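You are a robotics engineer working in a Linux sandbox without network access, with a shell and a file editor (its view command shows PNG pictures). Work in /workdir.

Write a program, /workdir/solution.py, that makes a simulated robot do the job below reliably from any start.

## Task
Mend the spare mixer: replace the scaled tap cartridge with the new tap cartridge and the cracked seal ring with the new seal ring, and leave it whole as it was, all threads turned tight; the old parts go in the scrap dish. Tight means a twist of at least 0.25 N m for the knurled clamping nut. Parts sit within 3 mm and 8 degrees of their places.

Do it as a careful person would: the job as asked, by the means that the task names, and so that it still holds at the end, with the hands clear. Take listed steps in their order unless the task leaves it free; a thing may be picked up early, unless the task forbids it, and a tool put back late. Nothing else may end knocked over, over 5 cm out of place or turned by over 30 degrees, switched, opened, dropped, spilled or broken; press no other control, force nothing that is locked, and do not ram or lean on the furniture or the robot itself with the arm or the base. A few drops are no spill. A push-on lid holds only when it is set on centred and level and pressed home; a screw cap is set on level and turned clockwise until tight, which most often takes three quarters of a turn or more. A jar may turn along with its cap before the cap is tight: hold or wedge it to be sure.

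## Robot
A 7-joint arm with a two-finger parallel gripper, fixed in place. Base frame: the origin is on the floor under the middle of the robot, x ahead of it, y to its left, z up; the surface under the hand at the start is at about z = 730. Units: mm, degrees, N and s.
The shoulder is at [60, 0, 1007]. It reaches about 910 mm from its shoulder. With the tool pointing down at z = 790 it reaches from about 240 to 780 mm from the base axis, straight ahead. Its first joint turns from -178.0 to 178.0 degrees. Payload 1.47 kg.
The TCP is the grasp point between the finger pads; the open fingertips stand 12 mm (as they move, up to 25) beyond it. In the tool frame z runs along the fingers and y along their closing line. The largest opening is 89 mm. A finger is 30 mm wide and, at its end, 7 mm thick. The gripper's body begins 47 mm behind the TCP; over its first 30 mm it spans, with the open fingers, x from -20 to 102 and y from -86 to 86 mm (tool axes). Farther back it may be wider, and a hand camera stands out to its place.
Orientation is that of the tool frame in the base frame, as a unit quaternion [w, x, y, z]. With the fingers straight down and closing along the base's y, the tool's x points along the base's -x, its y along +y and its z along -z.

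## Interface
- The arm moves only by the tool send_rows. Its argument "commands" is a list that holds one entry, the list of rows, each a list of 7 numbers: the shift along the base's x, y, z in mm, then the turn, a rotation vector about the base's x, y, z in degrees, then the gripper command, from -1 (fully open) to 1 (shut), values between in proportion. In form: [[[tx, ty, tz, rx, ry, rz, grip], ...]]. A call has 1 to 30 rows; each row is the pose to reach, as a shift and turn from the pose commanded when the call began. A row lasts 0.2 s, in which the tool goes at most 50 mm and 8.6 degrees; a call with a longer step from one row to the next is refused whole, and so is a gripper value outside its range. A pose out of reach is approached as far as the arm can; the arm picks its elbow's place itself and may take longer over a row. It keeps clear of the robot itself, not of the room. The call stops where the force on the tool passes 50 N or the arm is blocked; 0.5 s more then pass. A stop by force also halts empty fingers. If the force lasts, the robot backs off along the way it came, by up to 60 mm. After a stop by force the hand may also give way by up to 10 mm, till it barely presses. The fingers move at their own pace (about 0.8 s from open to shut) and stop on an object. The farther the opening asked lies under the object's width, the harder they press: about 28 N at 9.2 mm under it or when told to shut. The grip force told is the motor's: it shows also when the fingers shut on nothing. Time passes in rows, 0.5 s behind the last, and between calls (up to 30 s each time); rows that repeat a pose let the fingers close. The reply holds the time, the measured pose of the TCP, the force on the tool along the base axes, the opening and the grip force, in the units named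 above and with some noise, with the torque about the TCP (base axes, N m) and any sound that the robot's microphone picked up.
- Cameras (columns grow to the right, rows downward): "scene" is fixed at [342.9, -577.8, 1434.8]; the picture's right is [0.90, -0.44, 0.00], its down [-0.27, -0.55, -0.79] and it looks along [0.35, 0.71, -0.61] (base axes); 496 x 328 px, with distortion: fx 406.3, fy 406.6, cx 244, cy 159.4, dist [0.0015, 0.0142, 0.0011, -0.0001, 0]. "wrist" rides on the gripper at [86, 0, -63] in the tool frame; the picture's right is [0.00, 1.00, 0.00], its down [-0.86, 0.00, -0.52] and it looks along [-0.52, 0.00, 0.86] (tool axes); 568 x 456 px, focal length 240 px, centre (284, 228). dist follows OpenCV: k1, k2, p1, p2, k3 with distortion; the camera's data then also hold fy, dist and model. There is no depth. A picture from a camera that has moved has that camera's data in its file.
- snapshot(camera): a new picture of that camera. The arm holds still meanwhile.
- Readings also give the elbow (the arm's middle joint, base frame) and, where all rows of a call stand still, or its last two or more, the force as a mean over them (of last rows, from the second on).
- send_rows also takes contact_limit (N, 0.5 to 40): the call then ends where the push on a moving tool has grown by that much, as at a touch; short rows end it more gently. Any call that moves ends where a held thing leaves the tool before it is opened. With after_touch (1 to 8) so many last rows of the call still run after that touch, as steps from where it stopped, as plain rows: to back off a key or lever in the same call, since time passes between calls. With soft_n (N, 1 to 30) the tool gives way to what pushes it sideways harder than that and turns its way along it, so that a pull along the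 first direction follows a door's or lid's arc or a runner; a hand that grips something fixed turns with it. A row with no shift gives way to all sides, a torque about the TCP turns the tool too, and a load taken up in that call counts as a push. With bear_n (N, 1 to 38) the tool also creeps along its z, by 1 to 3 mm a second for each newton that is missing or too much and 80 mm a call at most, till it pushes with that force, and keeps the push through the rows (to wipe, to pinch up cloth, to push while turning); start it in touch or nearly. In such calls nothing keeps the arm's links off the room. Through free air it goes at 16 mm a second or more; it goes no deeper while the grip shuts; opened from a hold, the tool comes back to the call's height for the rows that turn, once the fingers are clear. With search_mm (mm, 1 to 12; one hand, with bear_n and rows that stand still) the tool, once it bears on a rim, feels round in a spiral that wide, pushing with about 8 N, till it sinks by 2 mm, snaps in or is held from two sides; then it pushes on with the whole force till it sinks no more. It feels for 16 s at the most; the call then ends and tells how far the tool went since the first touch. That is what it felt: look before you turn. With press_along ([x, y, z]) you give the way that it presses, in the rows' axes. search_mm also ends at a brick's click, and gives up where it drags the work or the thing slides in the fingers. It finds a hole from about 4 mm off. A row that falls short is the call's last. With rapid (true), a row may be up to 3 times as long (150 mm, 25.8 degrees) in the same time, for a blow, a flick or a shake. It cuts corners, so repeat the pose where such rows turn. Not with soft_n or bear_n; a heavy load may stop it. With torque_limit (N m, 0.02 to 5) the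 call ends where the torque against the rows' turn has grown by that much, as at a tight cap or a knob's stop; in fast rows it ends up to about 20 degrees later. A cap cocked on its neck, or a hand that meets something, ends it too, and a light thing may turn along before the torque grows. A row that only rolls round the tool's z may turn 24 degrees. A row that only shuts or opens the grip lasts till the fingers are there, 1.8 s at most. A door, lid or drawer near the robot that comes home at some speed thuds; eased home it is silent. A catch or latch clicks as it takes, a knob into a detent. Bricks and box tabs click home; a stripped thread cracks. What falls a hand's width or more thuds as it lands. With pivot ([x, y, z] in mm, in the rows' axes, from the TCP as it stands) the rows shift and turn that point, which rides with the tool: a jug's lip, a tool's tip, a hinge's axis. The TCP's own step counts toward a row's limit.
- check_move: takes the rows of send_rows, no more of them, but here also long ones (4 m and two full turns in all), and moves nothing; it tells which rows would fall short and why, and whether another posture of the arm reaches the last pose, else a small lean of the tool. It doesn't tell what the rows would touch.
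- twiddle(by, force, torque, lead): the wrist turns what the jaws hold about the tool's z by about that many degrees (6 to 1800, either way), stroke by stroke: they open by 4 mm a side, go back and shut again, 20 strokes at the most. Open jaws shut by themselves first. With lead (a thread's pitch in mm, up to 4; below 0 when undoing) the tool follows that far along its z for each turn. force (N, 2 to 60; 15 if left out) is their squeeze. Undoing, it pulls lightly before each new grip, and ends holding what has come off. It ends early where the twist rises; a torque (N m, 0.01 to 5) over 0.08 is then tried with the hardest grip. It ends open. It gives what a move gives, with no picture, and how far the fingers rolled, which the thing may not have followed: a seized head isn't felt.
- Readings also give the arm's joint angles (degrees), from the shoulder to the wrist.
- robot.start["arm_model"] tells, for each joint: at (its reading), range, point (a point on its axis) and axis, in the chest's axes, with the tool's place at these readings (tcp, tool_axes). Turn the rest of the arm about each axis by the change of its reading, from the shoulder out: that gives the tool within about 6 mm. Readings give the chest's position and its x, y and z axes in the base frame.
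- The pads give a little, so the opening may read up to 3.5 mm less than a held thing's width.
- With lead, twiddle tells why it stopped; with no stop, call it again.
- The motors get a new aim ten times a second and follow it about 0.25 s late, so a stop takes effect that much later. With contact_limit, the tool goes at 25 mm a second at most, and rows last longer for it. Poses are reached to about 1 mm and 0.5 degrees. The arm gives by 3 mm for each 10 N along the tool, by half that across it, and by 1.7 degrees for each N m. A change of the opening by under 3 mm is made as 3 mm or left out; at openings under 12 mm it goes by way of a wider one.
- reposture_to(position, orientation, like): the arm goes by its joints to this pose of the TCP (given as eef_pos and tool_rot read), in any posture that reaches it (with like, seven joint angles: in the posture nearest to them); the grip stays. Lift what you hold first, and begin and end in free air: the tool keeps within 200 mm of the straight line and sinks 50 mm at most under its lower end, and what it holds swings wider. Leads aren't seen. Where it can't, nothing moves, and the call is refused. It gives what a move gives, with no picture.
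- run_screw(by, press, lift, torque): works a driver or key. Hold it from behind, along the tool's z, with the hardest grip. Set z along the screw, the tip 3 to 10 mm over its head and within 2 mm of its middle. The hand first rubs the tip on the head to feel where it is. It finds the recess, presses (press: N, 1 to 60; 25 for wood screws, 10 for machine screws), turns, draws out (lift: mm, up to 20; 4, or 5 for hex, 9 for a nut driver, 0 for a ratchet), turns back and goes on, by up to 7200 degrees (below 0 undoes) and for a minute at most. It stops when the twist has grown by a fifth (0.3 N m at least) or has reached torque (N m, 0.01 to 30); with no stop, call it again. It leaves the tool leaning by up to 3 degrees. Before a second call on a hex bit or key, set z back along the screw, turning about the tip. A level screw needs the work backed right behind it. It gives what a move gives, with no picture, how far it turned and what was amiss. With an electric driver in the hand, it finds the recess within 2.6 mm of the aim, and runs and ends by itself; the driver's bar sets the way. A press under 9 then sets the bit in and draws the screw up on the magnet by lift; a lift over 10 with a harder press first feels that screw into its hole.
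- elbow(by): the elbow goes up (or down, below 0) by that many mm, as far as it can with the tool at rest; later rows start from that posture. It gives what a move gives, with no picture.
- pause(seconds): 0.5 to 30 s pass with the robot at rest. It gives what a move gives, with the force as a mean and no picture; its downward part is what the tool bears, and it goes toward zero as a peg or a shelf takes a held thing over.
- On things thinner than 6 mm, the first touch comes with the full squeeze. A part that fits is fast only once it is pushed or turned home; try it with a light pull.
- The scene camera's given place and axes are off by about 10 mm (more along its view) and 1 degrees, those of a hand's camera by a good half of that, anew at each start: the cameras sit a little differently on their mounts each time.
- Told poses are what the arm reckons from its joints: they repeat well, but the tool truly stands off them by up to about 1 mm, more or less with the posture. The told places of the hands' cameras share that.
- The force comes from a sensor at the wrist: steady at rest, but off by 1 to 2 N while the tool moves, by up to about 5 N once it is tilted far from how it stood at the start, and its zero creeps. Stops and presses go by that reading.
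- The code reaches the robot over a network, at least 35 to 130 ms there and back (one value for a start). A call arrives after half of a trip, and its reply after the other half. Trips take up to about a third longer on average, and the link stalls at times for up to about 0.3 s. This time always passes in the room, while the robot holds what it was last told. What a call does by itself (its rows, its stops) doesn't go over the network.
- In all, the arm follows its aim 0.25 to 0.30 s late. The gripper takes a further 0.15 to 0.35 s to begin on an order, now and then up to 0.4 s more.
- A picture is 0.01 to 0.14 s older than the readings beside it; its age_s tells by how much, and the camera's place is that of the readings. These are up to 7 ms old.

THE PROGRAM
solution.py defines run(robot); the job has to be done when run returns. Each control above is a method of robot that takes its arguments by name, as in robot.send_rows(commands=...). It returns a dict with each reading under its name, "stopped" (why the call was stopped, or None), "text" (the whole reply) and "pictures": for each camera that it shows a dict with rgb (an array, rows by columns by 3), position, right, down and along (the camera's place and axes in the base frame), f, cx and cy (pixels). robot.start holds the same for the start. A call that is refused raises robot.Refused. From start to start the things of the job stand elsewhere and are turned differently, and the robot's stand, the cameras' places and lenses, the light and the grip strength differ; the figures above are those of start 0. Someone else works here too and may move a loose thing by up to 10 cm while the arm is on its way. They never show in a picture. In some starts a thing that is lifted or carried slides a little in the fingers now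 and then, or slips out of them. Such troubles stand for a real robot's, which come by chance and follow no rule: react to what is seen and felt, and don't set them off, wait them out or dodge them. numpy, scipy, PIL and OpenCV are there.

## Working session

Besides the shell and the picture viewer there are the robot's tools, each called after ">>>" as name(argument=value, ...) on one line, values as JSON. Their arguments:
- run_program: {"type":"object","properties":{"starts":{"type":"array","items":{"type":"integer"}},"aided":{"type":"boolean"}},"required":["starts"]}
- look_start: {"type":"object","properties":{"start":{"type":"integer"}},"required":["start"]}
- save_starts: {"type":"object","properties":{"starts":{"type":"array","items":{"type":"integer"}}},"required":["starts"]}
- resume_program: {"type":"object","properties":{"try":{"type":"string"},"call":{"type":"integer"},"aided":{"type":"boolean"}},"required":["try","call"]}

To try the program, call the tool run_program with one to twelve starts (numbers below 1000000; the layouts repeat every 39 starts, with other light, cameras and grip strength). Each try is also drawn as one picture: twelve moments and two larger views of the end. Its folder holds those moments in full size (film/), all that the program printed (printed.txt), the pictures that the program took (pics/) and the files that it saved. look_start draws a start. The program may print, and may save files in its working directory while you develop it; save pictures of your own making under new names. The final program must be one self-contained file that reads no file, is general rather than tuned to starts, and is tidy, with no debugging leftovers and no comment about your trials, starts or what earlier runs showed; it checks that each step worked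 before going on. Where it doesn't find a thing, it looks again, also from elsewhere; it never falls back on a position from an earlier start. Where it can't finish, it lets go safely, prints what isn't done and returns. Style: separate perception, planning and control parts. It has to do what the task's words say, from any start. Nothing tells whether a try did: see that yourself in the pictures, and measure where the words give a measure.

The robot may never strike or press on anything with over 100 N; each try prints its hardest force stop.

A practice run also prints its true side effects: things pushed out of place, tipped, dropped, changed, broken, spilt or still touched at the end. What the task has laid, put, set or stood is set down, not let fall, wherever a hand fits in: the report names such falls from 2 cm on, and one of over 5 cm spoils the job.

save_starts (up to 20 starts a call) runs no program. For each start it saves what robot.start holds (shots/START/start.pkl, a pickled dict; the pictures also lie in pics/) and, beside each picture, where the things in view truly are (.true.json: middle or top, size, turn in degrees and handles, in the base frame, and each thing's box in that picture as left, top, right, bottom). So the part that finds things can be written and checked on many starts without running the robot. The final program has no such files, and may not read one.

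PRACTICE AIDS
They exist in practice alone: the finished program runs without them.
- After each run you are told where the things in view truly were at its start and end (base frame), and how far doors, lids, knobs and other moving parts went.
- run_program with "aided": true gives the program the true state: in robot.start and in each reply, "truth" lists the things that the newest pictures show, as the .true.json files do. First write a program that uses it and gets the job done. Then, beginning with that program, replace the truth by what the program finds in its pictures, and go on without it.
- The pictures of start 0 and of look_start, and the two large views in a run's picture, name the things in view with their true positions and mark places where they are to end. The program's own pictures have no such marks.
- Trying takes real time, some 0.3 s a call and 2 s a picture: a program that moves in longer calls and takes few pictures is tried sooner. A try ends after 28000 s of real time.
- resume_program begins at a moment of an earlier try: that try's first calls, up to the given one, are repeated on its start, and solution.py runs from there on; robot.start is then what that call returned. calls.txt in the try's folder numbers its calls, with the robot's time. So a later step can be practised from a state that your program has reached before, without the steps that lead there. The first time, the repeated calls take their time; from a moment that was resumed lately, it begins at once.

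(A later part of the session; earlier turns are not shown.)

View /workdir/runs/116_start242/film.png

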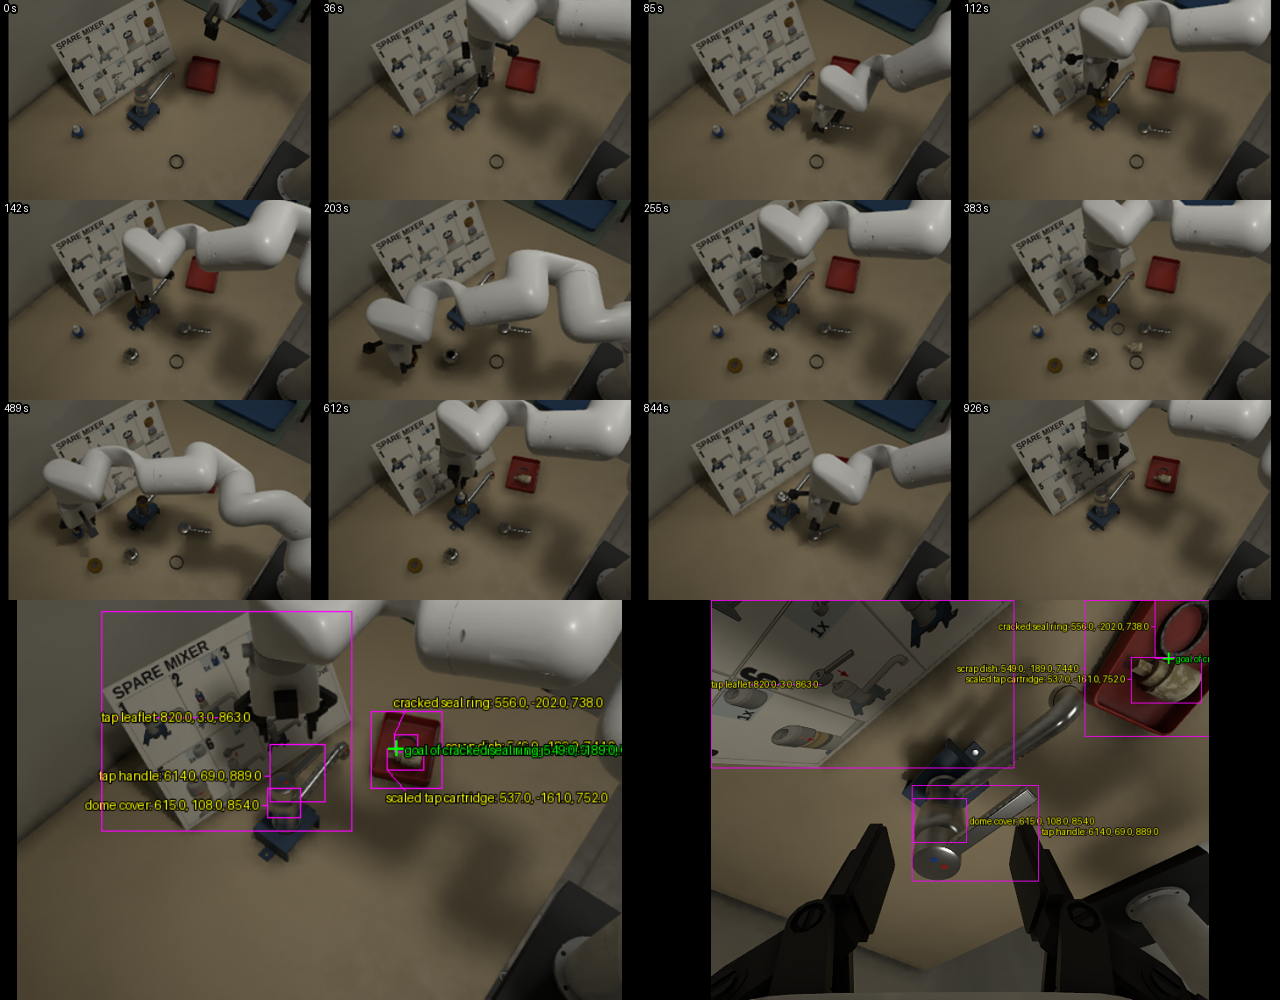

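```bash
cd /workdir && for s in 240 241 242 243 244 245 246 247 248 249 250 251; do echo "== $s"; cut -c1-200 runs/116_start$s/printed.txt | tail -12; done; ls runs/116_start242; grep -n "#" solution.py | grep -i "start \|trial\|run \|earlier" | head
```

```text
== 240
The mixer is mended.
== 241
The mixer is mended.
== 242
Setback while trying to take the scaled cartridge and the cracked ring out: the part slipped out of the fingers.
Setback while trying to press the handle on: the part slipped out of the fingers.
The mixer is mended.
== 243
Setback while trying to undo the clamping nut: the part slipped out of the fingers.
Setback while trying to take the scaled cartridge and the cracked ring out: the part slipped out of the fingers.
The mixer is mended.
== 244
The mixer is mended.
== 245
The mixer is mended.
== 246
The mixer is mended.
== 247
The mixer is mended.
== 248
The mixer is mended.
== 249
The mixer is mended.
== 250
Setback while trying to screw the clamping nut tight: the fingers did not get hold of the clamping nut.
The mixer is mended.
== 251
The mixer is mended.
calls.txt
film
film.png
pics
printed.txt
solution.py
```

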